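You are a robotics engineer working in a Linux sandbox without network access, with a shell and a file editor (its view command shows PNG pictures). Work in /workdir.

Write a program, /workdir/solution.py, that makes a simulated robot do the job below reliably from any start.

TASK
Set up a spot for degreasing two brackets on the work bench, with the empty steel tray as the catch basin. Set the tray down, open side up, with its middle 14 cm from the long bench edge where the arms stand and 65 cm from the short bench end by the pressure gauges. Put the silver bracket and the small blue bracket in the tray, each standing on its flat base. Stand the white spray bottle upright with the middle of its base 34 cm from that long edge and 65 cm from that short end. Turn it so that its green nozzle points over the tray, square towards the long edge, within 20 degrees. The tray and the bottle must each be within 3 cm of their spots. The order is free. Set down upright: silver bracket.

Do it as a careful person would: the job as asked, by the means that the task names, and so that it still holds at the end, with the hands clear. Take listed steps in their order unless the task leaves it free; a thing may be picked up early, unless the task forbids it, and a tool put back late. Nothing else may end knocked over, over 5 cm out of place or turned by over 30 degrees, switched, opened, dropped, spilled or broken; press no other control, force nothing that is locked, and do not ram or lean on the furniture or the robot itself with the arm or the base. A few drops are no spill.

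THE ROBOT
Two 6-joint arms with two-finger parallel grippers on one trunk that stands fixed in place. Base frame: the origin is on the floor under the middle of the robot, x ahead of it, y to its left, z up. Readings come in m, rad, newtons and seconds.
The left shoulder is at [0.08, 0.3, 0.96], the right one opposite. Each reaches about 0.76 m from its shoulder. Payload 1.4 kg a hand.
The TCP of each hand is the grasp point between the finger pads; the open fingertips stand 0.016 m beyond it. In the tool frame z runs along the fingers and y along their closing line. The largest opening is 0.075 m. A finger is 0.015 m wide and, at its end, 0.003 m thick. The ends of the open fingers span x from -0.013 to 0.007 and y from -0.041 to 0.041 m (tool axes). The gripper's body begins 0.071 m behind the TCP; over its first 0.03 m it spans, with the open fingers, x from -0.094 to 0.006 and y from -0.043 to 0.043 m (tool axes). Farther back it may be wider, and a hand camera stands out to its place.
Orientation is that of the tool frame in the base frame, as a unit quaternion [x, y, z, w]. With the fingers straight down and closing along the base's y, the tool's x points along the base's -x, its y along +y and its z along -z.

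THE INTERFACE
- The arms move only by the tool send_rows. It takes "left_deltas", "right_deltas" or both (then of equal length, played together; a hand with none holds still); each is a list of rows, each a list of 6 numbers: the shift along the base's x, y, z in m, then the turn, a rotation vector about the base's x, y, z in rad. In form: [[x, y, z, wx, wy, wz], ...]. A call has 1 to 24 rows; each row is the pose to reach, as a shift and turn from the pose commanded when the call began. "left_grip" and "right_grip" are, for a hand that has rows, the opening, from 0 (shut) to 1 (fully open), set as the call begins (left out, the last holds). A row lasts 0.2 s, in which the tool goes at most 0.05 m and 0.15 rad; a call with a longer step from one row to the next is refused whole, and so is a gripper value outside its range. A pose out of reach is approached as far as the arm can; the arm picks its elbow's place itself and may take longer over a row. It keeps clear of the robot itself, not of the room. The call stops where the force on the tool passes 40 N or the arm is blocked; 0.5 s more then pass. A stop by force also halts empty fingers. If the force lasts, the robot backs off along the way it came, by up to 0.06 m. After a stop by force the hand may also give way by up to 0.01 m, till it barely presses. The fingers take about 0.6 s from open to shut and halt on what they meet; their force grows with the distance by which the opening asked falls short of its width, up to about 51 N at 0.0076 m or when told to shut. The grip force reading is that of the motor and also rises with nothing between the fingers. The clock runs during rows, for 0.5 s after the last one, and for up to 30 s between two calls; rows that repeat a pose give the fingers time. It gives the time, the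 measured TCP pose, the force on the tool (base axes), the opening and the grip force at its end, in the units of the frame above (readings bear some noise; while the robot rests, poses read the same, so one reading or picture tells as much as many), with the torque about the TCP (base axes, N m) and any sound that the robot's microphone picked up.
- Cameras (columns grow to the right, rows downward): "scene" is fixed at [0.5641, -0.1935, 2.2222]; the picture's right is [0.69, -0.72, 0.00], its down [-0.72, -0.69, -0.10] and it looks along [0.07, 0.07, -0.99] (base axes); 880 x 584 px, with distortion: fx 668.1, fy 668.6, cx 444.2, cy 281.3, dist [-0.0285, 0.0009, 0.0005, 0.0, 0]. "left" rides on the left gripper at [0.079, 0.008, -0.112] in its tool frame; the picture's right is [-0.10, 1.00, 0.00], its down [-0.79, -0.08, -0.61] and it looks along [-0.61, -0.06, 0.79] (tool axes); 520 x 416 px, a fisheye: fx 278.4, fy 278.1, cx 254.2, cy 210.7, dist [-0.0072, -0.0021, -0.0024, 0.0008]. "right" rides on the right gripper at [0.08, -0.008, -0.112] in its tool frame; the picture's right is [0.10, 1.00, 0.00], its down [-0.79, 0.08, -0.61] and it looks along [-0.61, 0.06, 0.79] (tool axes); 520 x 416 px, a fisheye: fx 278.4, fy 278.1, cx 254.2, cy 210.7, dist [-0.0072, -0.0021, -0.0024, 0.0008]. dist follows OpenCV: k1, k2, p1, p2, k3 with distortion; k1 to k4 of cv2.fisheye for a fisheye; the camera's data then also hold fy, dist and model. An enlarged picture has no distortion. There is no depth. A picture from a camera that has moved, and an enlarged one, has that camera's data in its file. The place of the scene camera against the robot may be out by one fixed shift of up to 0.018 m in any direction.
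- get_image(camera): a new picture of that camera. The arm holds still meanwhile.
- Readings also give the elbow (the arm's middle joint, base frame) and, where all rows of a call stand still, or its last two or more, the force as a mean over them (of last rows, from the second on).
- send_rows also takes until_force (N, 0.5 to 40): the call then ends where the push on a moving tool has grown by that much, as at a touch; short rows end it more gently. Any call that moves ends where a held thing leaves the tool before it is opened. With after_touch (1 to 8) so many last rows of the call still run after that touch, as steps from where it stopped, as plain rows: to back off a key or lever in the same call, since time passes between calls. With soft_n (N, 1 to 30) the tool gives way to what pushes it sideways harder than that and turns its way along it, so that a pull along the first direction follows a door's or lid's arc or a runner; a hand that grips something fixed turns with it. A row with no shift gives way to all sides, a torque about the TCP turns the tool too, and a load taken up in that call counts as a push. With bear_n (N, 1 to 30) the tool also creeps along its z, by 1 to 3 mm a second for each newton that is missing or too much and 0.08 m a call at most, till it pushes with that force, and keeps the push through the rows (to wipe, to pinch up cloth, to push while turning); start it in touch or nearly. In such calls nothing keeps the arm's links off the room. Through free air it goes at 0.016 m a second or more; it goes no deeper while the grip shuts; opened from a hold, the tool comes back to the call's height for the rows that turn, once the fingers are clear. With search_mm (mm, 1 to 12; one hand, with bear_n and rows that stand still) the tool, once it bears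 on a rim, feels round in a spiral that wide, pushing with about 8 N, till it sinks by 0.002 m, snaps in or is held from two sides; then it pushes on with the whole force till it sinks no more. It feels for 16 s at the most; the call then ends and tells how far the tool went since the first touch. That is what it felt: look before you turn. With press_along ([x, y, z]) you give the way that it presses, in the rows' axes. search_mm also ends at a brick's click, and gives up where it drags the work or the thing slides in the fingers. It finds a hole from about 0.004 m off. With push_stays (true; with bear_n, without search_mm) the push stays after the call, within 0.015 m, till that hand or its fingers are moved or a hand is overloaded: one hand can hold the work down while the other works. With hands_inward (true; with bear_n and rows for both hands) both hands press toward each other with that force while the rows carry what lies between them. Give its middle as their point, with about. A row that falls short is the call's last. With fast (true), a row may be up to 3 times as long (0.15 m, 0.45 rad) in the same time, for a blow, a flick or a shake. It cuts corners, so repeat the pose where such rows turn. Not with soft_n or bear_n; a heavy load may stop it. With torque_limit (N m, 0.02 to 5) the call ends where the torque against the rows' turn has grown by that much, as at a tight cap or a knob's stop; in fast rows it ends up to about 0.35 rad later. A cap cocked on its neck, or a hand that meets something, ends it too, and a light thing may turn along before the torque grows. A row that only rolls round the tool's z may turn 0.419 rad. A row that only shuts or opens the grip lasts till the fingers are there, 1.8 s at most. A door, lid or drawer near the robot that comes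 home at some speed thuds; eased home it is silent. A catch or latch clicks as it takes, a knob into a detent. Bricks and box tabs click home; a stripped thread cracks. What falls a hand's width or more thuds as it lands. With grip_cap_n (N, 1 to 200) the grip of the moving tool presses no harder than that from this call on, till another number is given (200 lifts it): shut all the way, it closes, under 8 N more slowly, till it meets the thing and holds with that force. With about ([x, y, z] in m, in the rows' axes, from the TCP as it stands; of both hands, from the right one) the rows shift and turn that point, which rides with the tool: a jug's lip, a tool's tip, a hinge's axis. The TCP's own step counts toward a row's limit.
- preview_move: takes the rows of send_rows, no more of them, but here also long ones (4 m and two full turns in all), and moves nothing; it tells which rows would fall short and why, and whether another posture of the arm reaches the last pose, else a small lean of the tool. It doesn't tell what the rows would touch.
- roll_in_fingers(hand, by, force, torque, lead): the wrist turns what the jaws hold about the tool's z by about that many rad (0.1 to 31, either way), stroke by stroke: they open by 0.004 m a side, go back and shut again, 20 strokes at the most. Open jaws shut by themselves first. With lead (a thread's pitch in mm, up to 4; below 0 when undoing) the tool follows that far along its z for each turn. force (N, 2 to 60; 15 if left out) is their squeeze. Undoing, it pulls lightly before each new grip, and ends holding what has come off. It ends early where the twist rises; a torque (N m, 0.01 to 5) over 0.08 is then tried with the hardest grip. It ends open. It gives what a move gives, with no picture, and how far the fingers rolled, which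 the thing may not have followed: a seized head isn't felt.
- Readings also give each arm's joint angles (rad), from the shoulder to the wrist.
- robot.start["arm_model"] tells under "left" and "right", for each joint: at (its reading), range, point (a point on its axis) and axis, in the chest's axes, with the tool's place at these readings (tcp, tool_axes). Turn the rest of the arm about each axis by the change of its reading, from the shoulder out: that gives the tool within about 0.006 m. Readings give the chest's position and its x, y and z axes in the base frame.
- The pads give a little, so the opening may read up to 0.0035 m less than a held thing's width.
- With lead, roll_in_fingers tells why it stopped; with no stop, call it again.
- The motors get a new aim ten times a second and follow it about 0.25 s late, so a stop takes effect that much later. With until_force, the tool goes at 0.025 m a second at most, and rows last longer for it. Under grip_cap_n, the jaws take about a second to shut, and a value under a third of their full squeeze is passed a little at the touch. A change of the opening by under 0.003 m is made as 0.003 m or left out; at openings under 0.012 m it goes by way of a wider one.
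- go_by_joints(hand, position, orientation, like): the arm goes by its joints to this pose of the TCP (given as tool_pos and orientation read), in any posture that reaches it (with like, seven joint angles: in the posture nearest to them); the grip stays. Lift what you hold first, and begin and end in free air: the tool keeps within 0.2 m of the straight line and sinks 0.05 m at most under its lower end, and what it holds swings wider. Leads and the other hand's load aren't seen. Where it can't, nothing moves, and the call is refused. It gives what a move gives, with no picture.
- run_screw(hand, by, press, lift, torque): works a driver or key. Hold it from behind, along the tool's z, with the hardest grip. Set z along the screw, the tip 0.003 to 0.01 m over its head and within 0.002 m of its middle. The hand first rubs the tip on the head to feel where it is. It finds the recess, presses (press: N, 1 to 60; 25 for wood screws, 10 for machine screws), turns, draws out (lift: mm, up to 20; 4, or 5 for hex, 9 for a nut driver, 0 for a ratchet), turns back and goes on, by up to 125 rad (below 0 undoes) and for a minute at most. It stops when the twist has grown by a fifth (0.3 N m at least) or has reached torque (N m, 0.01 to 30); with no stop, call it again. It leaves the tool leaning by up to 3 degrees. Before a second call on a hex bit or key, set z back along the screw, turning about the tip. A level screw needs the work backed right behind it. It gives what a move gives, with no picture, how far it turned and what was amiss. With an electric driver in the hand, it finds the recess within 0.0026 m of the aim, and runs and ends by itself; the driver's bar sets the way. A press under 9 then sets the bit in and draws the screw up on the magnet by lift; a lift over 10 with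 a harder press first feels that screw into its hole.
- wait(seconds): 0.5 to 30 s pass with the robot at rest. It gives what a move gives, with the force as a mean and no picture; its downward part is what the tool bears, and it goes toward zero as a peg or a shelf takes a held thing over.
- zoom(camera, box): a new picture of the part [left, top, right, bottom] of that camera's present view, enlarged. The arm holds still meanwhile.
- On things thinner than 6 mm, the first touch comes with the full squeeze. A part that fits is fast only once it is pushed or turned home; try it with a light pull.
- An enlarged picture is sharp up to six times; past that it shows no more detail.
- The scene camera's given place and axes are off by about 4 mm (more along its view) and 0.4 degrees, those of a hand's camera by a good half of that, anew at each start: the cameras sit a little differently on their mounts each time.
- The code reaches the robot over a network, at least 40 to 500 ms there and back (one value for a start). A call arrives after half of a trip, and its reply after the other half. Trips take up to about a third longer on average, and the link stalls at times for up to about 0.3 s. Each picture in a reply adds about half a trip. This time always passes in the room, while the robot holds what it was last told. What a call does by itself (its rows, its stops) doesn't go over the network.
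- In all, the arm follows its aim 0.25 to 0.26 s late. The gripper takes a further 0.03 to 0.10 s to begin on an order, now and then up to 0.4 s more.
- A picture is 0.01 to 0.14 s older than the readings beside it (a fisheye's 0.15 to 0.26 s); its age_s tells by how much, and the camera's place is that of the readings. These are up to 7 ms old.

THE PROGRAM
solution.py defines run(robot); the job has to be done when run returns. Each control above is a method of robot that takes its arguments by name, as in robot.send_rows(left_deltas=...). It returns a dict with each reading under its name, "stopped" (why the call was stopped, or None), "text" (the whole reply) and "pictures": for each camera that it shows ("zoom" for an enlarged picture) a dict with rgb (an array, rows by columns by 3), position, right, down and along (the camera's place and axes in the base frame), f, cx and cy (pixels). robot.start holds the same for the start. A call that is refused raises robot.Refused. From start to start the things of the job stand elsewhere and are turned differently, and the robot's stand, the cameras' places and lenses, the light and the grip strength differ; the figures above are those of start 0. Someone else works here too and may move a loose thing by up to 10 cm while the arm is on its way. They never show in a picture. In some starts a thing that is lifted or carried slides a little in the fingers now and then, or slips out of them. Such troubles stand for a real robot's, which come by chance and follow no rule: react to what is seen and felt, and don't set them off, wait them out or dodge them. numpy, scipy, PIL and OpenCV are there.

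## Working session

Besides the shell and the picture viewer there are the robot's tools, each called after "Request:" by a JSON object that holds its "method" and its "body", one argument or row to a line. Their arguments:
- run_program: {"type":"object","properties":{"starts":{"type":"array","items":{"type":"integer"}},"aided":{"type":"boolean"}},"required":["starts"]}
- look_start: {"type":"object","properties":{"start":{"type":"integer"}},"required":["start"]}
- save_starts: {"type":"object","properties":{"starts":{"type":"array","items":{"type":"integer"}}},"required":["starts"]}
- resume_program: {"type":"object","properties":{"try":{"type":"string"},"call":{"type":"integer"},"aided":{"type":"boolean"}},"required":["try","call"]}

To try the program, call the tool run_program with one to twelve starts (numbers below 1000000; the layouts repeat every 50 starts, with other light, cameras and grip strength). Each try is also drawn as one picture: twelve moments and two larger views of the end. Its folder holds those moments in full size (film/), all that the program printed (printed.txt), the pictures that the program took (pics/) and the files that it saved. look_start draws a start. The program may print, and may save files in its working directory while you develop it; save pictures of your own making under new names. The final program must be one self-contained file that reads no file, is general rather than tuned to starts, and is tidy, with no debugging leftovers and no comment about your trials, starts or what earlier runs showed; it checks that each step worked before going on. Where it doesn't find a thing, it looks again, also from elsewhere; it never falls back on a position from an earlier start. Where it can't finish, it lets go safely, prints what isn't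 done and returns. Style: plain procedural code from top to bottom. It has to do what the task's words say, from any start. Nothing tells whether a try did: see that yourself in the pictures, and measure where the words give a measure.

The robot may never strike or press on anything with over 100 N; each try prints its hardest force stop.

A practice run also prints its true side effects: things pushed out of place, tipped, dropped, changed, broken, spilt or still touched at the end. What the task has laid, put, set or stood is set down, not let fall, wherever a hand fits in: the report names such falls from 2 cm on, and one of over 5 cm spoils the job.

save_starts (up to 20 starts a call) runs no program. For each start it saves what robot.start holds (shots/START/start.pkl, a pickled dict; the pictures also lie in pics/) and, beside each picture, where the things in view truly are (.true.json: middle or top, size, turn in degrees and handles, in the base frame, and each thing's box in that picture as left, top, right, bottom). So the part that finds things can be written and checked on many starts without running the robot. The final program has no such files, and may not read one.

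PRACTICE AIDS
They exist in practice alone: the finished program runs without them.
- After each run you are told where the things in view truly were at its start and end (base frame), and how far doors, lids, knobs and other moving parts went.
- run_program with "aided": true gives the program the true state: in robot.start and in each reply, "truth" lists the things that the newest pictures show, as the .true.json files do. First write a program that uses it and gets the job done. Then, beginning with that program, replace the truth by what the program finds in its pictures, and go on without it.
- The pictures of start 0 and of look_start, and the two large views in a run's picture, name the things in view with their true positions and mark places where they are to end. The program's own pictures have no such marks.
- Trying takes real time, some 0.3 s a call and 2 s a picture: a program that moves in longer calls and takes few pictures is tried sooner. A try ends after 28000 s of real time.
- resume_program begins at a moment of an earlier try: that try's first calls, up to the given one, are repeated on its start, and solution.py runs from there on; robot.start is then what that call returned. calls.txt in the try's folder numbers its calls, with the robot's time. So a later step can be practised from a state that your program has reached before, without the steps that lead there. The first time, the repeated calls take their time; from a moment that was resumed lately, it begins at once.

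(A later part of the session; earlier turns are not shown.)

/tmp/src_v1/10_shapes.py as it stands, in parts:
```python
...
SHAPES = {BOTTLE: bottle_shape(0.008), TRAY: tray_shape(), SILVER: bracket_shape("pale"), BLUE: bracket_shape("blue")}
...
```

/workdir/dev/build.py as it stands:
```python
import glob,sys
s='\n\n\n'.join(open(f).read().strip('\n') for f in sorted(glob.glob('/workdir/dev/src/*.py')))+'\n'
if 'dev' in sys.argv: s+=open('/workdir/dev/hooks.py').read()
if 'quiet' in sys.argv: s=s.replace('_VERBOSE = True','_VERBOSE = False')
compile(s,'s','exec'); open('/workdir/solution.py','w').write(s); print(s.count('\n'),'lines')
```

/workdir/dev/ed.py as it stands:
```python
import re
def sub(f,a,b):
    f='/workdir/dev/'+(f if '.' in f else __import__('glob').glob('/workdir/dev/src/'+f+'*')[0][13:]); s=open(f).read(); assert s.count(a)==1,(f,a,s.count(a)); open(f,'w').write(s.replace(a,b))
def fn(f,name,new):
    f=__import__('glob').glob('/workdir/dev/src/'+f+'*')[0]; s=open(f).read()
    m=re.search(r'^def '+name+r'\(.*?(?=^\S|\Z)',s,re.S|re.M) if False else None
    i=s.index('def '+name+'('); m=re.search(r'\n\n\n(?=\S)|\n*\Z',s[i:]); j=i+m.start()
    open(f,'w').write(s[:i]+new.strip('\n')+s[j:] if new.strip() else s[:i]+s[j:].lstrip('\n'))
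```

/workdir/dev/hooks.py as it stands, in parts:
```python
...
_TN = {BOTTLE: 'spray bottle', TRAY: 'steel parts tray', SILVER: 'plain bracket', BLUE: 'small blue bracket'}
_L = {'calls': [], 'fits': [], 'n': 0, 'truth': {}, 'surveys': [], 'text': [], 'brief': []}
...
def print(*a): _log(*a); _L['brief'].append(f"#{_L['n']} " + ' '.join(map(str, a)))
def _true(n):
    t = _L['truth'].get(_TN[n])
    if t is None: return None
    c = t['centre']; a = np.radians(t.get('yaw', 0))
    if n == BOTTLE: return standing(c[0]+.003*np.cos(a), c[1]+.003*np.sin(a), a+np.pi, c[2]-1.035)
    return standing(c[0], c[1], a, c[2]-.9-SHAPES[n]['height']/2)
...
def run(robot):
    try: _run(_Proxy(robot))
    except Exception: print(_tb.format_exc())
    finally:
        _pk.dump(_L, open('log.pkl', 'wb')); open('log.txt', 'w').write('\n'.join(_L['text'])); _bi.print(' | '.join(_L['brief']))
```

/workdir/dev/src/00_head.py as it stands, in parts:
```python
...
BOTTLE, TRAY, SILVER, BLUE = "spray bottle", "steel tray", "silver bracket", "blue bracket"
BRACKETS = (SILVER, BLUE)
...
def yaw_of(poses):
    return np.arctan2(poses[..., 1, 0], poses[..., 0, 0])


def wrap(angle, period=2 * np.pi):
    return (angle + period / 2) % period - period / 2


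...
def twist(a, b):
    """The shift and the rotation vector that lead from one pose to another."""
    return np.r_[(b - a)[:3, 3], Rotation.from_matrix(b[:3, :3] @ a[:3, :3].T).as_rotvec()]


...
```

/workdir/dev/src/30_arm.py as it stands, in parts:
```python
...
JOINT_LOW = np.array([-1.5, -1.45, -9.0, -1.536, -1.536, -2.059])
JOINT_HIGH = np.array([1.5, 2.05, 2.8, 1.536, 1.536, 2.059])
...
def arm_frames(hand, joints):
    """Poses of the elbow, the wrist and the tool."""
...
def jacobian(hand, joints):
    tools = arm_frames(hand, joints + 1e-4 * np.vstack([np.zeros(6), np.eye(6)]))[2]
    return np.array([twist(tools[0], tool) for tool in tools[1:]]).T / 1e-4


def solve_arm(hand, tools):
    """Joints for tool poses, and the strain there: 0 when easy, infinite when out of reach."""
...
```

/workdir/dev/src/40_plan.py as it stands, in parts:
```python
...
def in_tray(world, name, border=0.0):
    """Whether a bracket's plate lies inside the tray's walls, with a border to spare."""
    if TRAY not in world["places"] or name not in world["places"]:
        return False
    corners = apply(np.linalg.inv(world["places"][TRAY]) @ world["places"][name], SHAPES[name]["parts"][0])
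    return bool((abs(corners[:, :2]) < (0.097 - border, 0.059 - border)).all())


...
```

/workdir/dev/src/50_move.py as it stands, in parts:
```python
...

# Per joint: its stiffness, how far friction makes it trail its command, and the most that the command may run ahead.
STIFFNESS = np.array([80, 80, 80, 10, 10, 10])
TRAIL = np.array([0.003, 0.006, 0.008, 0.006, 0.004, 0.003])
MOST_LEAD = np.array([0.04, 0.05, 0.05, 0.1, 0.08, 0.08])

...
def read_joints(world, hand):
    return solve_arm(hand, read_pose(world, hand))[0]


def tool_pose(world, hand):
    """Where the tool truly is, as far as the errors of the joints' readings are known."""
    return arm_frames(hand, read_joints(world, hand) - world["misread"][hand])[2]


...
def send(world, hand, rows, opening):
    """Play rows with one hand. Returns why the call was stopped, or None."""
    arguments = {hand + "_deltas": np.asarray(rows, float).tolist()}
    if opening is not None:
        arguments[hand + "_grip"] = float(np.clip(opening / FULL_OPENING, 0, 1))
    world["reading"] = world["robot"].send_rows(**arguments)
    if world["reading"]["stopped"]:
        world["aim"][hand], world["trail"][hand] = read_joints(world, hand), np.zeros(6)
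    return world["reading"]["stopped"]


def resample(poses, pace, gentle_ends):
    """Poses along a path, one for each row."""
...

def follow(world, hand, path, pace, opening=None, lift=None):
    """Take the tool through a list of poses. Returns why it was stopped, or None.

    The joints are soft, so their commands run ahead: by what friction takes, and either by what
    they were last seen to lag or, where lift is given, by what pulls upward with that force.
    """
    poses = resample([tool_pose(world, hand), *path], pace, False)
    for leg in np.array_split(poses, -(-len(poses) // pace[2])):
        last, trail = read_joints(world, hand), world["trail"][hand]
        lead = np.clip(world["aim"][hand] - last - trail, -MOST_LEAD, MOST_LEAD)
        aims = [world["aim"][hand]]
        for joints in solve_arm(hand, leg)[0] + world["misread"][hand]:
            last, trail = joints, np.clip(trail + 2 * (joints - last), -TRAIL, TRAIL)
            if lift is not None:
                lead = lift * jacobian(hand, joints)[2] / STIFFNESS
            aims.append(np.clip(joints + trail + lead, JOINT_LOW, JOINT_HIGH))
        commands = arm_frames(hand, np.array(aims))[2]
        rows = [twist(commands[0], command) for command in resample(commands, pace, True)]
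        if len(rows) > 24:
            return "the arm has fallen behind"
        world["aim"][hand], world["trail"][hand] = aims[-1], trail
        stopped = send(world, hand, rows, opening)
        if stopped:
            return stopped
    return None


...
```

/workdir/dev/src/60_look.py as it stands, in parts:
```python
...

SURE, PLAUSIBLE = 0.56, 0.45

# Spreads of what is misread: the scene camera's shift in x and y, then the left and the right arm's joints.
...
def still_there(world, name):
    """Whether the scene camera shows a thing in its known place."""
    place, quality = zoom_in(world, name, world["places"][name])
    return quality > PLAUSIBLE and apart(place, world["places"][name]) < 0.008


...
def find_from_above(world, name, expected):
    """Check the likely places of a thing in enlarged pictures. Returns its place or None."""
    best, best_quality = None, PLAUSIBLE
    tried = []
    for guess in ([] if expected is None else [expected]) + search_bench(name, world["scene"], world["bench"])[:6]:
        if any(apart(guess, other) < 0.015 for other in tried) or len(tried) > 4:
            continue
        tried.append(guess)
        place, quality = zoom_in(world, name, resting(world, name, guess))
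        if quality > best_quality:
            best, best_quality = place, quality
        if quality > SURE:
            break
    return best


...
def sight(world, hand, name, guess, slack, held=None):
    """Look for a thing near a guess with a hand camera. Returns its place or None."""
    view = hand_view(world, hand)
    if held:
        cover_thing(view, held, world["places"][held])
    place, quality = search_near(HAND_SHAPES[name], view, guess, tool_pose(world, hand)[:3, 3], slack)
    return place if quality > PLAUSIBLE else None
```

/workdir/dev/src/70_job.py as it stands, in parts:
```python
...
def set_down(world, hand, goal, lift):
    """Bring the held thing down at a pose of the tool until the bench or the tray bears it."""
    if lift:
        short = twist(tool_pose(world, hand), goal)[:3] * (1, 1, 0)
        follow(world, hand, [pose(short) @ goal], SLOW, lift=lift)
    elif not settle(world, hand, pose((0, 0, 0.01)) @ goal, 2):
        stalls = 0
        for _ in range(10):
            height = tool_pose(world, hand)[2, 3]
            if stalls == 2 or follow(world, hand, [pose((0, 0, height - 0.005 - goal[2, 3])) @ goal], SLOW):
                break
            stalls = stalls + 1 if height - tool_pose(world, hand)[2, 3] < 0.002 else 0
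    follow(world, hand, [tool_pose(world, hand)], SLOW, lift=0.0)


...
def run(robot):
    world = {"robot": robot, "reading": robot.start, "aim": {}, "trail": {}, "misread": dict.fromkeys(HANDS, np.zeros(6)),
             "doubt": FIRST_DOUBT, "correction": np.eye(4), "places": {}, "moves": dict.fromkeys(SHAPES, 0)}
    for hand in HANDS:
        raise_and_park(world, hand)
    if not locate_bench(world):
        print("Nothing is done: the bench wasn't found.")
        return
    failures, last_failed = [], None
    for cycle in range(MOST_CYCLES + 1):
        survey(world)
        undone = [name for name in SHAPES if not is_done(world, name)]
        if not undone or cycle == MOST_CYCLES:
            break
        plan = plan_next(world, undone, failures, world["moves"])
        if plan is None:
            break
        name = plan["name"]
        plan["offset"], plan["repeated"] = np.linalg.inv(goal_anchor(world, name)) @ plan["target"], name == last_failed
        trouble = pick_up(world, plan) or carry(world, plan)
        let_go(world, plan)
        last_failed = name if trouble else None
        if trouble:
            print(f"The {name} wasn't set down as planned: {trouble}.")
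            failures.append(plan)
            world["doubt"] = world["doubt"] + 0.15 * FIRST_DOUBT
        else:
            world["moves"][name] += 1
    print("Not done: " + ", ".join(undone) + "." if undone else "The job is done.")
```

```bash
cd /workdir/dev; python - <<'E'
from ed import *
sub('50','''# Per joint: its stiffness, how far friction makes it trail its command, and the most that the command may run ahead.''','''# Per joint: its stiffness, and the most that its command may run ahead of it.''')
sub('50','''TRAIL = np.array([0.003, 0.006, 0.008, 0.006, 0.004, 0.003])
''','')
sub('50','''        world["aim"][hand], world["trail"][hand] = read_joints(world, hand), np.zeros(6)
    return''','''        world["aim"][hand] = read_joints(world, hand)
    return''')
sub('50','''    world["aim"][hand], world["trail"][hand] = read_joints(world, hand), np.zeros(6)
    tool''','''    world["aim"][hand] = read_joints(world, hand)
    tool''')
sub('70','"trail": {}, ','')
fn('50','follow','''
def follow(world, hand, path, pace, opening=None, lift=None):
    """Take the tool through a list of poses. Returns why it was stopped, or None.

    The joints are soft, so their commands run ahead: by what they were last seen to lag or,
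    where lift is given, by what pulls upward with that force.
    """
    poses = resample([tool_pose(world, hand), *path], pace, False)
    for leg in np.array_split(poses, -(-len(poses) // pace[2])):
        aims = solve_arm(hand, leg)[0] + world["misread"][hand]
        if lift is None:
            aims += np.clip(world["aim"][hand] - read_joints(world, hand), -MOST_LEAD, MOST_LEAD)
        else:
            aims += [lift * jacobian(hand, joints)[2] / STIFFNESS for joints in aims]
        aims = np.clip(aims, JOINT_LOW, JOINT_HIGH)
        commands = arm_frames(hand, np.vstack([world["aim"][hand], aims]))[2]
        rows = [twist(commands[0], command) for command in resample(commands, pace, True)]
        if len(rows) > 24:
            return "the arm has fallen behind"
        world["aim"][hand] = aims[-1]
        stopped = send(world, hand, rows, opening)
        if stopped:
            return stopped
    return None
''')
sub('70','''            if stalls == 2 or follow(''','''            if stalls >= (2 if height < goal[2, 3] + 0.007 else 4) or follow(''')
sub('60','''SURE, PLAUSIBLE = 0.56, 0.45
''','''SURE = 0.66  # a fit from above that is this good ends the search
LEAST_FROM_ABOVE = {BOTTLE: 0.5, TRAY: 0.5, SILVER: 0.6, BLUE: 0.6}
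LEAST_FROM_HAND = 0.47
''')
sub('60','quality > PLAUSIBLE and apart','quality > LEAST_FROM_ABOVE[name] and apart')
sub('60','None, PLAUSIBLE','None, LEAST_FROM_ABOVE[name]')
sub('60','quality > PLAUSIBLE else','quality > LEAST_FROM_HAND else')
sub('hooks.py','''    finally:
''','''    finally:
        if 'work bench front' in _L['truth']:
            fx, fy, _ = _L['truth']['work bench front']['top']; T, B = _true(TRAY), _true(BOTTLE); tl = [_L['truth'][_TN[n]]['tilt'] for n in SHAPES]
            e = [np.hypot(T[0,3]-fx-.01, T[1,3]-fy+.17), np.hypot(B[0,3]-fx-.21, B[1,3]-fy+.17)]; y = np.degrees(wrap(yaw_of(B)-np.pi)); ins = [in_tray({'places': {TRAY: T, n: _true(n)}}, n) for n in BRACKETS]
            print('OK' if max(e) < .03 and abs(y) < 20 and all(ins) and max(tl) < 5 else 'FAIL', f'T{e[0]*1000:.0f} B{e[1]*1000:.0f} {y:.0f}deg', '' if all(ins) else ins, '' if max(tl) < 5 else tl)
''')
E
python build.py dev; cd ../runs; for s in 0 1 5 20; do grep -h "placed\|wasn't" 009_start$s/log.txt | cut -c1-60 | tr '\n' ';' | tr -s ' '; echo; done; grep -B12 -A3 "it has moved" 009_start1/log.txt 009_start5/log.txt | grep "fit\|TRUE" | cut -c1-170
```

```text
1439 lines
 placed err [ -3 -11 0] -1deg; placed err [-147 -373 0] 1deg;The steel tray wasn't set down as planned: the hand camera d; placed err [3 9 0] -1deg; placed err [ -6 -12 0] -0deg; placed err [-15 -3 0] -0deg; placed err [1 6 0] -0deg; placed err [-3 -8 0] -0deg;
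 placed err [15 -3 0] -1deg; placed err [-6 0 0] 1deg; placed err [ -75 -209 4] 9deg;The blue bracket wasn't set down as planned: it has moved.; placed err [ 0 -1 0] 1deg;
 placed err [ -1 -15 0] -1deg; placed err [-11 2 0] 1deg; placed err [5 4 0] -0deg; placed err [-4 -5 0] 1deg; placed err [ 74 227 4] 28deg;The silver bracket wasn't set down as planned: it has moved.; placed err [-2 -5 0] 0deg; placed err [ 4 11 0] 5deg; placed err [ 0 -4 0] 0deg;
 placed err [ 1 -8 0] -2deg; placed err [-5 0 0] -1deg; placed err [-12 -3 0] -0deg; placed err [-17 79 5] -5deg;The blue bracket wasn't set down as planned: stopped in row ; placed err [1 4 0] -0deg; placed err [-8 -5 0] 0deg;
009_start1/log.txt-        TRUE #76 small blue bracket [0.559, 0.07, 0.919] yaw112.0 tilt0 foot0.9 moved [ 15. -71.   0.] 4.0
009_start1/log.txt-        TRUE #77 small blue bracket [0.563, 0.053, 0.919] yaw112.0 tilt0 foot0.9 moved [  4. -17.   0.] 0.0
009_start1/log.txt-    fit19 #78 hand blue b q0.17 at [0.539 0.134 0.905] d[-7 -6  6] tilt[-0.   0.4] err [-24  81   5] -5deg 0.3s
009_start1/log.txt-    fit20 #83 zoom spray  q0.71 at [ 0.671 -0.177  0.9  ] d[0 0 0] tilt[ 0. -0.] err [4 5 0] 1deg 0.4s
009_start1/log.txt-    fit21 #84 zoom steel  q0.85 at [ 0.488 -0.186  0.9  ] d[0 0 0] tilt[ 0. -0.] err [6 1 0] 1deg 0.6s
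009_start5/log.txt-    fit29 #137 hand silver q0.78 at [ 0.545 -0.434  0.903] d[ 4 -1  3] tilt[-0.4  0.4] err [ 2 -3  3] 0deg 0.3s
009_start5/log.txt-        TRUE #138 plain bracket [0.547, -0.506, 0.919] yaw-29.0 tilt0 foot0.9 moved [  4. -75.   0.] 2.0
009_start5/log.txt-    fit30 #139 hand silver q0.02 at [ 0.544 -0.434  0.903] d[0 0 0] tilt[-0.3  0.4] err [-3 72  3] -2deg 0.2s
009_start5/log.txt-    fit31 #144 zoom spray  q0.75 at [ 0.813 -0.243  0.9  ] d[0 0 0] tilt[0. 0.] err [-2 -4  0] -1deg 0.4s
009_start5/log.txt-    fit32 #145 zoom steel  q0.86 at [ 0.622 -0.249  0.9  ] d[0 0 0] tilt[0. 0.] err [-1 -4  0] 0deg 0.4s
```

Request:
{"method": "run_program", "body": {
  "starts": [1,2,4,6,7,8,9,10],
  "aided": true
}}

```text
start 1: the program ran to its end; ended at 317 s after 214 calls; force stops 0; side effects: none; picture: runs/014_start1/film.png
truly, at the start (base frame, m): steel parts tray middle [0.622, 0.336, 0.911], turned -90.0 degrees; work bench front top [0.46, -0.03, 0.9], turned -90.0 degrees; plain bracket middle [0.508, 0.306, 0.919], turned 17.0 degrees; parts tray top [0.622, 0.336, 0.903], turned -90.0 degrees; small blue bracket middle [0.544, 0.141, 0.919], turned 108.0 degrees; spray bottle middle [0.514, -0.004, 1.035], turned 50.0 degrees; work bench top [0.85, -0.38, 0.9], turned -90.0 degrees; hose offcut middle [0.582, 0.53, 0.905], turned -90.0 degrees; spray bottle trigger middle [0.491, -0.032, 1.125], turned to -0.0 degrees (shut 0.0, open 20.0)
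truly, at the end (base frame, m): steel parts tray middle [0.476, -0.19, 0.911], turned -90.0 degrees; work bench front top [0.46, -0.03, 0.9], turned -90.0 degrees; plain bracket middle [0.478, -0.226, 0.923], turned -45.0 degrees; parts tray top [0.476, -0.19, 0.903], turned -90.0 degrees; small blue bracket middle [0.478, -0.145, 0.923], turned 165.0 degrees; spray bottle middle [0.666, -0.183, 1.035], turned 2.0 degrees; work bench top [0.85, -0.38, 0.9], turned -90.0 degrees; hose offcut middle [0.582, 0.53, 0.905], turned -90.0 degrees
truly, parts that move: spray bottle trigger turns from 0 (shut) to 20 (open) degrees: -0 at the start, -0 to -0 on the way, -0 at the end; air vent button slides from 0 (shut) to 3 (open) mm: -0 at the start, -0 to -0 on the way, -0 at the end; air start button slides from 0 (shut) to 3 (open) mm: -0 at the start, -0 to -0 on the way, -0 at the end; lift platen slides from 0 (shut) to 100 (open) mm: 100 at the start, 100 to 100 on the way, 100 at the end; pusher slides from 0 (shut) to 112 (open) mm: 0 at the start, 0 to 0 on the way, 0 at the end; clamp jaw slides from 0 (shut) to 58 (open) mm: 0 at the start, 0 to 0 on the way, 0 at the end; lift lever turns from -25 (shut) to 25 (open) degrees: 25 at the start, 25 to 25 on the way, 25 at the end; lift speed knob turns from 0 (shut) to 180 (open) degrees: 90 at the start, 90 to 90 on the way, 90 at the end
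#9 spray  r FIN c0 p100 h0 | #39 silver l rel c7 p24 h16 | #72 blue b l rel c9 p35 h16 | #106 steel  l FIN c3 p44 h16 | #141 blue b l FIN c2 p52 h42 | #177 silver l FIN c6 p57 h56 | #214 The job is done. | #214 OK T12 B17 2deg

start 2: the program ran to its end; ended at 314 s after 204 calls; force stops 0; side effects: none; picture: runs/014_start2/film.png
truly, at the start (base frame, m): steel parts tray middle [0.667, 0.283, 0.911], turned -90.0 degrees; work bench front top [0.51, -0.03, 0.9], turned -90.0 degrees; plain bracket middle [0.546, 0.301, 0.919], turned -163.0 degrees; parts tray top [0.667, 0.283, 0.903], turned -90.0 degrees; small blue bracket middle [0.432, 0.109, 0.919], turned 104.0 degrees; spray bottle middle [0.529, -0.011, 1.035], turned 50.0 degrees; work bench top [0.9, -0.38, 0.9], turned -90.0 degrees; hose offcut middle [0.644, 0.53, 0.905], turned -90.0 degrees
truly, at the end (base frame, m): steel parts tray middle [0.516, -0.193, 0.911], turned -91.0 degrees; work bench front top [0.51, -0.03, 0.9], turned -90.0 degrees; plain bracket middle [0.509, -0.249, 0.923], turned 176.0 degrees; parts tray top [0.516, -0.193, 0.903], turned -91.0 degrees; small blue bracket middle [0.517, -0.162, 0.923], turned 118.0 degrees; spray bottle middle [0.709, -0.188, 1.035], turned 1.0 degrees; work bench top [0.9, -0.38, 0.9], turned -90.0 degrees
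truly, parts that move: air vent button slides from 0 (shut) to 3 (open) mm: -0 at the start, -0 to -0 on the way, -0 at the end; air start button slides from 0 (shut) to 3 (open) mm: -0 at the start, -0 to -0 on the way, -0 at the end; spray bottle trigger turns from 0 (shut) to 20 (open) degrees: -0 at the start, -0 to -0 on the way, -0 at the end; lift platen slides from 0 (shut) to 100 (open) mm: 100 at the start, 100 to 100 on the way, 100 at the end; pusher slides from 0 (shut) to 112 (open) mm: 0 at the start, 0 to 0 on the way, 0 at the end; clamp jaw slides from 0 (shut) to 58 (open) mm: 0 at the start, 0 to 0 on the way, 0 at the end; lift speed knob turns from 0 (shut) to 180 (open) degrees: 90 at the start, 90 to 90 on the way, 90 at the end
#8 spray  r FIN c0 p100 h0 | #36 steel  l FIN c4 p50 h42 | #52 The steel tray wasn't set down as planned: stopped in row 5 (left hand): the held thing left the tool; the commanded pose is now the measured one. | #57 steel  l FIN c3 p50 h42 | #91 blue b l FIN c2 p52 h42 | #123 silver l rel c6 p24 h16 | #130 The silver bracket wasn't set down as planned: it has moved. | #136 silver l rel c6 p35 h16 | #168 silver r FIN c2 p24 h42 | #204 The job is done. | #204 OK T8 B14 1deg

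start 4: the program ran to its end; ended at 316 s after 209 calls; force stops 0; side effects: none; picture: runs/014_start4/film.png
truly, at the start (base frame, m): steel parts tray middle [0.67, 0.241, 0.911], turned -90.0 degrees; work bench front top [0.51, -0.08, 0.9], turned -90.0 degrees; plain bracket middle [0.506, 0.234, 0.919], turned -155.0 degrees; parts tray top [0.67, 0.241, 0.903], turned -90.0 degrees; small blue bracket middle [0.457, 0.151, 0.919], turned -178.0 degrees; spray bottle middle [0.505, 0.0, 1.035], turned 50.0 degrees; work bench top [0.9, -0.43, 0.9], turned -90.0 degrees; hose offcut middle [0.631, 0.48, 0.905], turned -90.0 degrees
truly, at the end (base frame, m): steel parts tray middle [0.523, -0.24, 0.911], turned -90.0 degrees; work bench front top [0.51, -0.08, 0.9], turned -90.0 degrees; plain bracket middle [0.524, -0.194, 0.923], turned 179.0 degrees; parts tray top [0.523, -0.24, 0.903], turned -90.0 degrees; small blue bracket middle [0.521, -0.282, 0.923], turned 180.0 degrees; spray bottle middle [0.718, -0.24, 1.035], turned 2.0 degrees; work bench top [0.9, -0.43, 0.9], turned -90.0 degrees; hose offcut middle [0.631, 0.48, 0.905], turned -90.0 degrees
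truly, parts that move: air vent button slides from 0 (shut) to 3 (open) mm: -0 at the start, -0 to -0 on the way, -0 at the end; air start button slides from 0 (shut) to 3 (open) mm: -0 at the start, -0 to -0 on the way, -0 at the end; spray bottle trigger turns from 0 (shut) to 20 (open) degrees: -0 at the start, -0 to -0 on the way, -0 at the end; lift platen slides from 0 (shut) to 100 (open) mm: 100 at the start, 100 to 100 on the way, 100 at the end; pusher slides from 0 (shut) to 112 (open) mm: 0 at the start, 0 to 0 on the way, 0 at the end; clamp jaw slides from 0 (shut) to 58 (open) mm: 0 at the start, 0 to 0 on the way, 0 at the end; lift lever turns from -25 (shut) to 25 (open) degrees: 25 at the start, 25 to 25 on the way, 25 at the end; lift speed knob turns from 0 (shut) to 180 (open) degrees: 90 at the start, 90 to 90 on the way, 90 at the end
#8 spray  r FIN c0 p100 h0 | #38 steel  l FIN c6 p54 h42 | #75 steel  r FIN c2 p24 h16 | #102 blue b r FIN c2 p52 h42 | #136 silver l rel c6 p35 h16 | #142 The silver bracket wasn't set down as planned: the hand camera doesn't show it where it was. | #147 silver l rel c6 p24 h16 | #177 silver r FIN c1 p24 h42 | #209 The job is done. | #209 OK T10 B10 2deg

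start 6: the program ran to its end; ended at 205 s after 148 calls; force stops 0; side effects: none; picture: runs/014_start6/film.png
truly, at the start (base frame, m): steel parts tray middle [0.606, 0.221, 0.911], turned -90.0 degrees; work bench front top [0.46, -0.03, 0.9], turned -90.0 degrees; plain bracket middle [0.397, 0.349, 0.919], turned 24.0 degrees; parts tray top [0.606, 0.221, 0.903], turned -90.0 degrees; small blue bracket middle [0.381, 0.261, 0.919], turned 8.0 degrees; spray bottle middle [0.505, -0.008, 1.035], turned 50.0 degrees; work bench top [0.85, -0.38, 0.9], turned -90.0 degrees; hose offcut middle [0.581, 0.53, 0.905], turned -90.0 degrees; spray bottle trigger middle [0.482, -0.036, 1.125], turned to -0.0 degrees (shut 0.0, open 20.0)
truly, at the end (base frame, m): steel parts tray middle [0.465, -0.195, 0.911], turned -92.0 degrees; work bench front top [0.46, -0.03, 0.9], turned -90.0 degrees; plain bracket middle [0.465, -0.234, 0.923], turned -48.0 degrees; parts tray top [0.465, -0.195, 0.903], turned -92.0 degrees; small blue bracket middle [0.469, -0.164, 0.923], turned -18.0 degrees; spray bottle middle [0.667, -0.192, 1.035], turned 2.0 degrees; work bench top [0.85, -0.38, 0.9], turned -90.0 degrees; hose offcut middle [0.581, 0.53, 0.905], turned -90.0 degrees; spray bottle trigger middle [0.63, -0.193, 1.125], turned to -0.0 degrees (shut 0.0, open 20.0)
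truly, parts that move: spray bottle trigger turns from 0 (shut) to 20 (open) degrees: -0 at the start, -0 to -0 on the way, -0 at the end; air vent button slides from 0 (shut) to 3 (open) mm: -0 at the start, -0 to -0 on the way, -0 at the end; air start button slides from 0 (shut) to 3 (open) mm: -0 at the start, -0 to -0 on the way, -0 at the end; lift platen slides from 0 (shut) to 100 (open) mm: 100 at the start, 100 to 100 on the way, 100 at the end; pusher slides from 0 (shut) to 112 (open) mm: 0 at the start, 0 to 0 on the way, 0 at the end; clamp jaw slides from 0 (shut) to 58 (open) mm: 0 at the start, 0 to 0 on the way, 0 at the end
#8 spray  r FIN c0 p100 h0 | #36 steel  l FIN c2 p44 h16 | #70 blue b l FIN c1 p52 h42 | #106 silver l FIN c6 p57 h56 | #148 The job is done. | #148 OK T7 B8 2deg

start 7: the program ran to its end; ended at 346 s after 257 calls; force stops 0; side effects: none; picture: runs/014_start7/film.png
truly, at the start (base frame, m): steel parts tray middle [0.674, 0.198, 0.911], turned -90.0 degrees; work bench front top [0.61, -0.18, 0.9], turned -90.0 degrees; plain bracket middle [0.51, 0.239, 0.919], turned 88.0 degrees; parts tray top [0.674, 0.198, 0.903], turned -90.0 degrees; small blue bracket middle [0.546, 0.053, 0.919], turned -58.0 degrees; spray bottle middle [0.58, -0.143, 1.035], turned 50.0 degrees; work bench top [1.0, -0.53, 0.9], turned -90.0 degrees; spray bottle trigger middle [0.557, -0.171, 1.125], turned to -0.0 degrees (shut 0.0, open 20.0); hose offcut middle [0.723, 0.38, 0.905], turned -90.0 degrees
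truly, at the end (base frame, m): steel parts tray middle [0.625, -0.342, 0.911], turned -91.0 degrees; work bench front top [0.61, -0.18, 0.9], turned -90.0 degrees; plain bracket middle [0.629, -0.388, 0.923], turned 178.0 degrees; parts tray top [0.625, -0.342, 0.903], turned -91.0 degrees; small blue bracket middle [0.629, -0.31, 0.923], turned 179.0 degrees; spray bottle middle [0.812, -0.327, 1.035], turned 2.0 degrees; work bench top [1.0, -0.53, 0.9], turned -90.0 degrees
truly, parts that move: spray bottle trigger turns from 0 (shut) to 20 (open) degrees: -0 at the start, -0 to -0 on the way, -0 at the end; air vent button slides from 0 (shut) to 3 (open) mm: -0 at the start, -0 to -0 on the way, -0 at the end; air start button slides from 0 (shut) to 3 (open) mm: -0 at the start, -0 to -0 on the way, -0 at the end; lift platen slides from 0 (shut) to 100 (open) mm: 100 at the start, 100 to 100 on the way, 100 at the end; pusher slides from 0 (shut) to 112 (open) mm: 0 at the start, 0 to 0 on the way, 0 at the end; clamp jaw slides from 0 (shut) to 58 (open) mm: 0 at the start, 0 to 0 on the way, 0 at the end
#8 spray  r FIN c2 p100 h0 | #41 blue b r rel c12 p52 h16 | #82 steel  l rel c10 p44 h16 | #100 The steel tray wasn't set down as planned: stopped in row 5 (left hand): the held thing left the tool; the commanded pose is now the measured one. | #109 steel  r FIN c6 p57 h16 | #150 blue b r FIN c1 p35 h42 | #184 silver l rel c9 p45 h16 | #221 silver r FIN c2 p45 h42 | #257 The job is done. | #257 OK T9 B24 2deg

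start 8: the program ran to its end; ended at 291 s after 187 calls; force stops 0; side effects: none; picture: runs/014_start8/film.png
truly, at the start (base frame, m): steel parts tray middle [0.739, 0.359, 0.911], turned -90.0 degrees; work bench front top [0.46, 0.07, 0.9], turned -90.0 degrees; plain bracket middle [0.481, 0.365, 0.919], turned -18.0 degrees; parts tray top [0.739, 0.359, 0.903], turned -90.0 degrees; small blue bracket middle [0.55, 0.278, 0.919], turned -91.0 degrees; spray bottle middle [0.435, 0.131, 1.035], turned 50.0 degrees; work bench top [0.85, -0.28, 0.9], turned -90.0 degrees; spray bottle trigger middle [0.412, 0.103, 1.125], turned to -0.0 degrees (shut 0.0, open 20.0); sponge middle [0.64, -0.55, 0.916]; hose offcut middle [0.561, 0.63, 0.905], turned -90.0 degrees
truly, at the end (base frame, m): steel parts tray middle [0.476, -0.094, 0.911], turned -90.0 degrees; work bench front top [0.46, 0.07, 0.9], turned -90.0 degrees; plain bracket middle [0.45, -0.156, 0.923], turned -50.0 degrees; parts tray top [0.476, -0.094, 0.903], turned -90.0 degrees; small blue bracket middle [0.477, -0.124, 0.927], turned -31.0 degrees; spray bottle middle [0.663, -0.09, 1.035], turned 3.0 degrees; work bench top [0.85, -0.28, 0.9], turned -90.0 degrees; hose offcut middle [0.561, 0.63, 0.905], turned -90.0 degrees
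truly, parts that move: spray bottle trigger turns from 0 (shut) to 20 (open) degrees: -0 at the start, -0 to -0 on the way, -0 at the end; air vent button slides from 0 (shut) to 3 (open) mm: -0 at the start, -0 to -0 on the way, -0 at the end; air start button slides from 0 (shut) to 3 (open) mm: -0 at the start, -0 to -0 on the way, -0 at the end; lift platen slides from 0 (shut) to 100 (open) mm: 100 at the start, 100 to 100 on the way, 100 at the end; pusher slides from 0 (shut) to 112 (open) mm: 0 at the start, 0 to 0 on the way, 0 at the end; clamp jaw slides from 0 (shut) to 58 (open) mm: 0 at the start, 0 to 0 on the way, 0 at the end; lift lever turns from -25 (shut) to 25 (open) degrees: 25 at the start, 25 to 25 on the way, 25 at the end; lift speed knob turns from 0 (shut) to 180 (open) degrees: 90 at the start, 90 to 90 on the way, 90 at the end
#8 spray  r FIN c0 p100 h0 | #38 steel  l FIN c7 p54 h75 | #75 silver l FIN c1 p35 h42 | #109 blue b l FIN c5 p45 h56 | #153 steel  r FIN c1 p24 h16 | #187 PLAN none ['silver bracket'] | #187 Not done: silver bracket. | #187 FAIL T8 B11 3deg [False, True] [0, 0, 0, 22]

start 9: the program ran to its end; ended at 363 s after 249 calls; force stops 0; side effects: none; picture: runs/014_start9/film.png
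truly, at the start (base frame, m): steel parts tray middle [0.678, 0.291, 0.911], turned -90.0 degrees; work bench front top [0.51, -0.08, 0.9], turned -90.0 degrees; plain bracket middle [0.492, 0.262, 0.919], turned -108.0 degrees; parts tray top [0.678, 0.291, 0.903], turned -90.0 degrees; small blue bracket middle [0.586, 0.109, 0.919], turned -178.0 degrees; spray bottle middle [0.473, -0.049, 1.035], turned 50.0 degrees; work bench top [0.9, -0.43, 0.9], turned -90.0 degrees; hose offcut middle [0.644, 0.48, 0.905], turned -90.0 degrees
truly, at the end (base frame, m): steel parts tray middle [0.528, -0.241, 0.911], turned -90.0 degrees; work bench front top [0.51, -0.08, 0.9], turned -90.0 degrees; plain bracket middle [0.525, -0.288, 0.923], turned 179.0 degrees; parts tray top [0.528, -0.241, 0.903], turned -90.0 degrees; small blue bracket middle [0.527, -0.214, 0.923], turned 179.0 degrees; spray bottle middle [0.724, -0.236, 1.035], turned 2.0 degrees; work bench top [0.9, -0.43, 0.9], turned -90.0 degrees; hose offcut middle [0.644, 0.48, 0.905], turned -90.0 degrees
truly, parts that move: air vent button slides from 0 (shut) to 3 (open) mm: -0 at the start, -0 to -0 on the way, -0 at the end; spray bottle trigger turns from 0 (shut) to 20 (open) degrees: -0 at the start, -0 to -0 on the way, -0 at the end; air start button slides from 0 (shut) to 3 (open) mm: -0 at the start, -0 to -0 on the way, -0 at the end; lift platen slides from 0 (shut) to 100 (open) mm: 100 at the start, 100 to 100 on the way, 100 at the end; pusher slides from 0 (shut) to 112 (open) mm: 0 at the start, 0 to 0 on the way, 0 at the end; clamp jaw slides from 0 (shut) to 58 (open) mm: 0 at the start, 0 to 0 on the way, 0 at the end; lift lever turns from -25 (shut) to 25 (open) degrees: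 25 at the start, 25 to 25 on the way, 25 at the end; lift speed knob turns from 0 (shut) to 180 (open) degrees: 90 at the start, 90 to 90 on the way, 90 at the end
#8 spray  r FIN c0 p100 h0 | #36 steel  l FIN c10 p54 h75 | #77 steel  r FIN c2 p24 h16 | #104 blue b l rel c6 p45 h16 | #110 The blue bracket wasn't set down as planned: the hand camera doesn't show it where it was. | #116 blue b l rel c6 p52 h16 | #147 blue b r FIN c1 p24 h42 | #182 silver l rel c7 p35 h16 | #214 silver r FIN c2 p24 h42 | #249 The job is done. | #249 OK T12 B16 2deg

start 10: the program ran to its end; ended at 420 s after 248 calls; force stops 0; side effects: none; picture: runs/014_start10/film.png
truly, at the start (base frame, m): steel parts tray middle [0.669, 0.268, 0.911], turned -90.0 degrees; work bench front top [0.61, -0.08, 0.9], turned -90.0 degrees; plain bracket middle [0.521, 0.272, 0.919], turned -148.0 degrees; parts tray top [0.669, 0.268, 0.903], turned -90.0 degrees; small blue bracket middle [0.694, 0.083, 0.919], turned -174.0 degrees; spray bottle middle [0.683, -0.038, 1.035], turned 50.0 degrees; work bench top [1.0, -0.43, 0.9], turned -90.0 degrees; hose offcut middle [0.748, 0.48, 0.905], turned -90.0 degrees
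truly, at the end (base frame, m): steel parts tray middle [0.62, -0.239, 0.911], turned -89.0 degrees; work bench front top [0.61, -0.08, 0.9], turned -90.0 degrees; plain bracket middle [0.62, -0.206, 0.923], turned -179.0 degrees; parts tray top [0.62, -0.239, 0.903], turned -89.0 degrees; small blue bracket middle [0.621, -0.277, 0.923], turned -179.0 degrees; spray bottle middle [0.811, -0.238, 1.035], turned 3.0 degrees; work bench top [1.0, -0.43, 0.9], turned -90.0 degrees
truly, parts that move: air vent button slides from 0 (shut) to 3 (open) mm: -0 at the start, -0 to -0 on the way, -0 at the end; air start button slides from 0 (shut) to 3 (open) mm: -0 at the start, -0 to -0 on the way, -0 at the end; lift platen slides from 0 (shut) to 100 (open) mm: 100 at the start, 100 to 100 on the way, 100 at the end; spray bottle trigger turns from 0 (shut) to 20 (open) degrees: -0 at the start, -0 to -0 on the way, -0 at the end; pusher slides from 0 (shut) to 112 (open) mm: 0 at the start, 0 to 0 on the way, 0 at the end; clamp jaw slides from 0 (shut) to 58 (open) mm: 0 at the start, 0 to 0 on the way, 0 at the end
#9 spray  r FIN c2 p106 h0 | #37 steel  l rel c11 p44 h75 | #72 steel  r FIN c2 p35 h16 | #102 silver l rel c6 p45 h16 | #135 silver r FIN c1 p35 h42 | #143 The silver bracket wasn't set down as planned: it has moved. | #149 silver r FIN c1 p45 h42 | #179 blue b l rel c9 p52 h16 | #215 blue b r FIN c2 p35 h42 | #248 The job is done. | #248 OK T11 B14 3deg
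```

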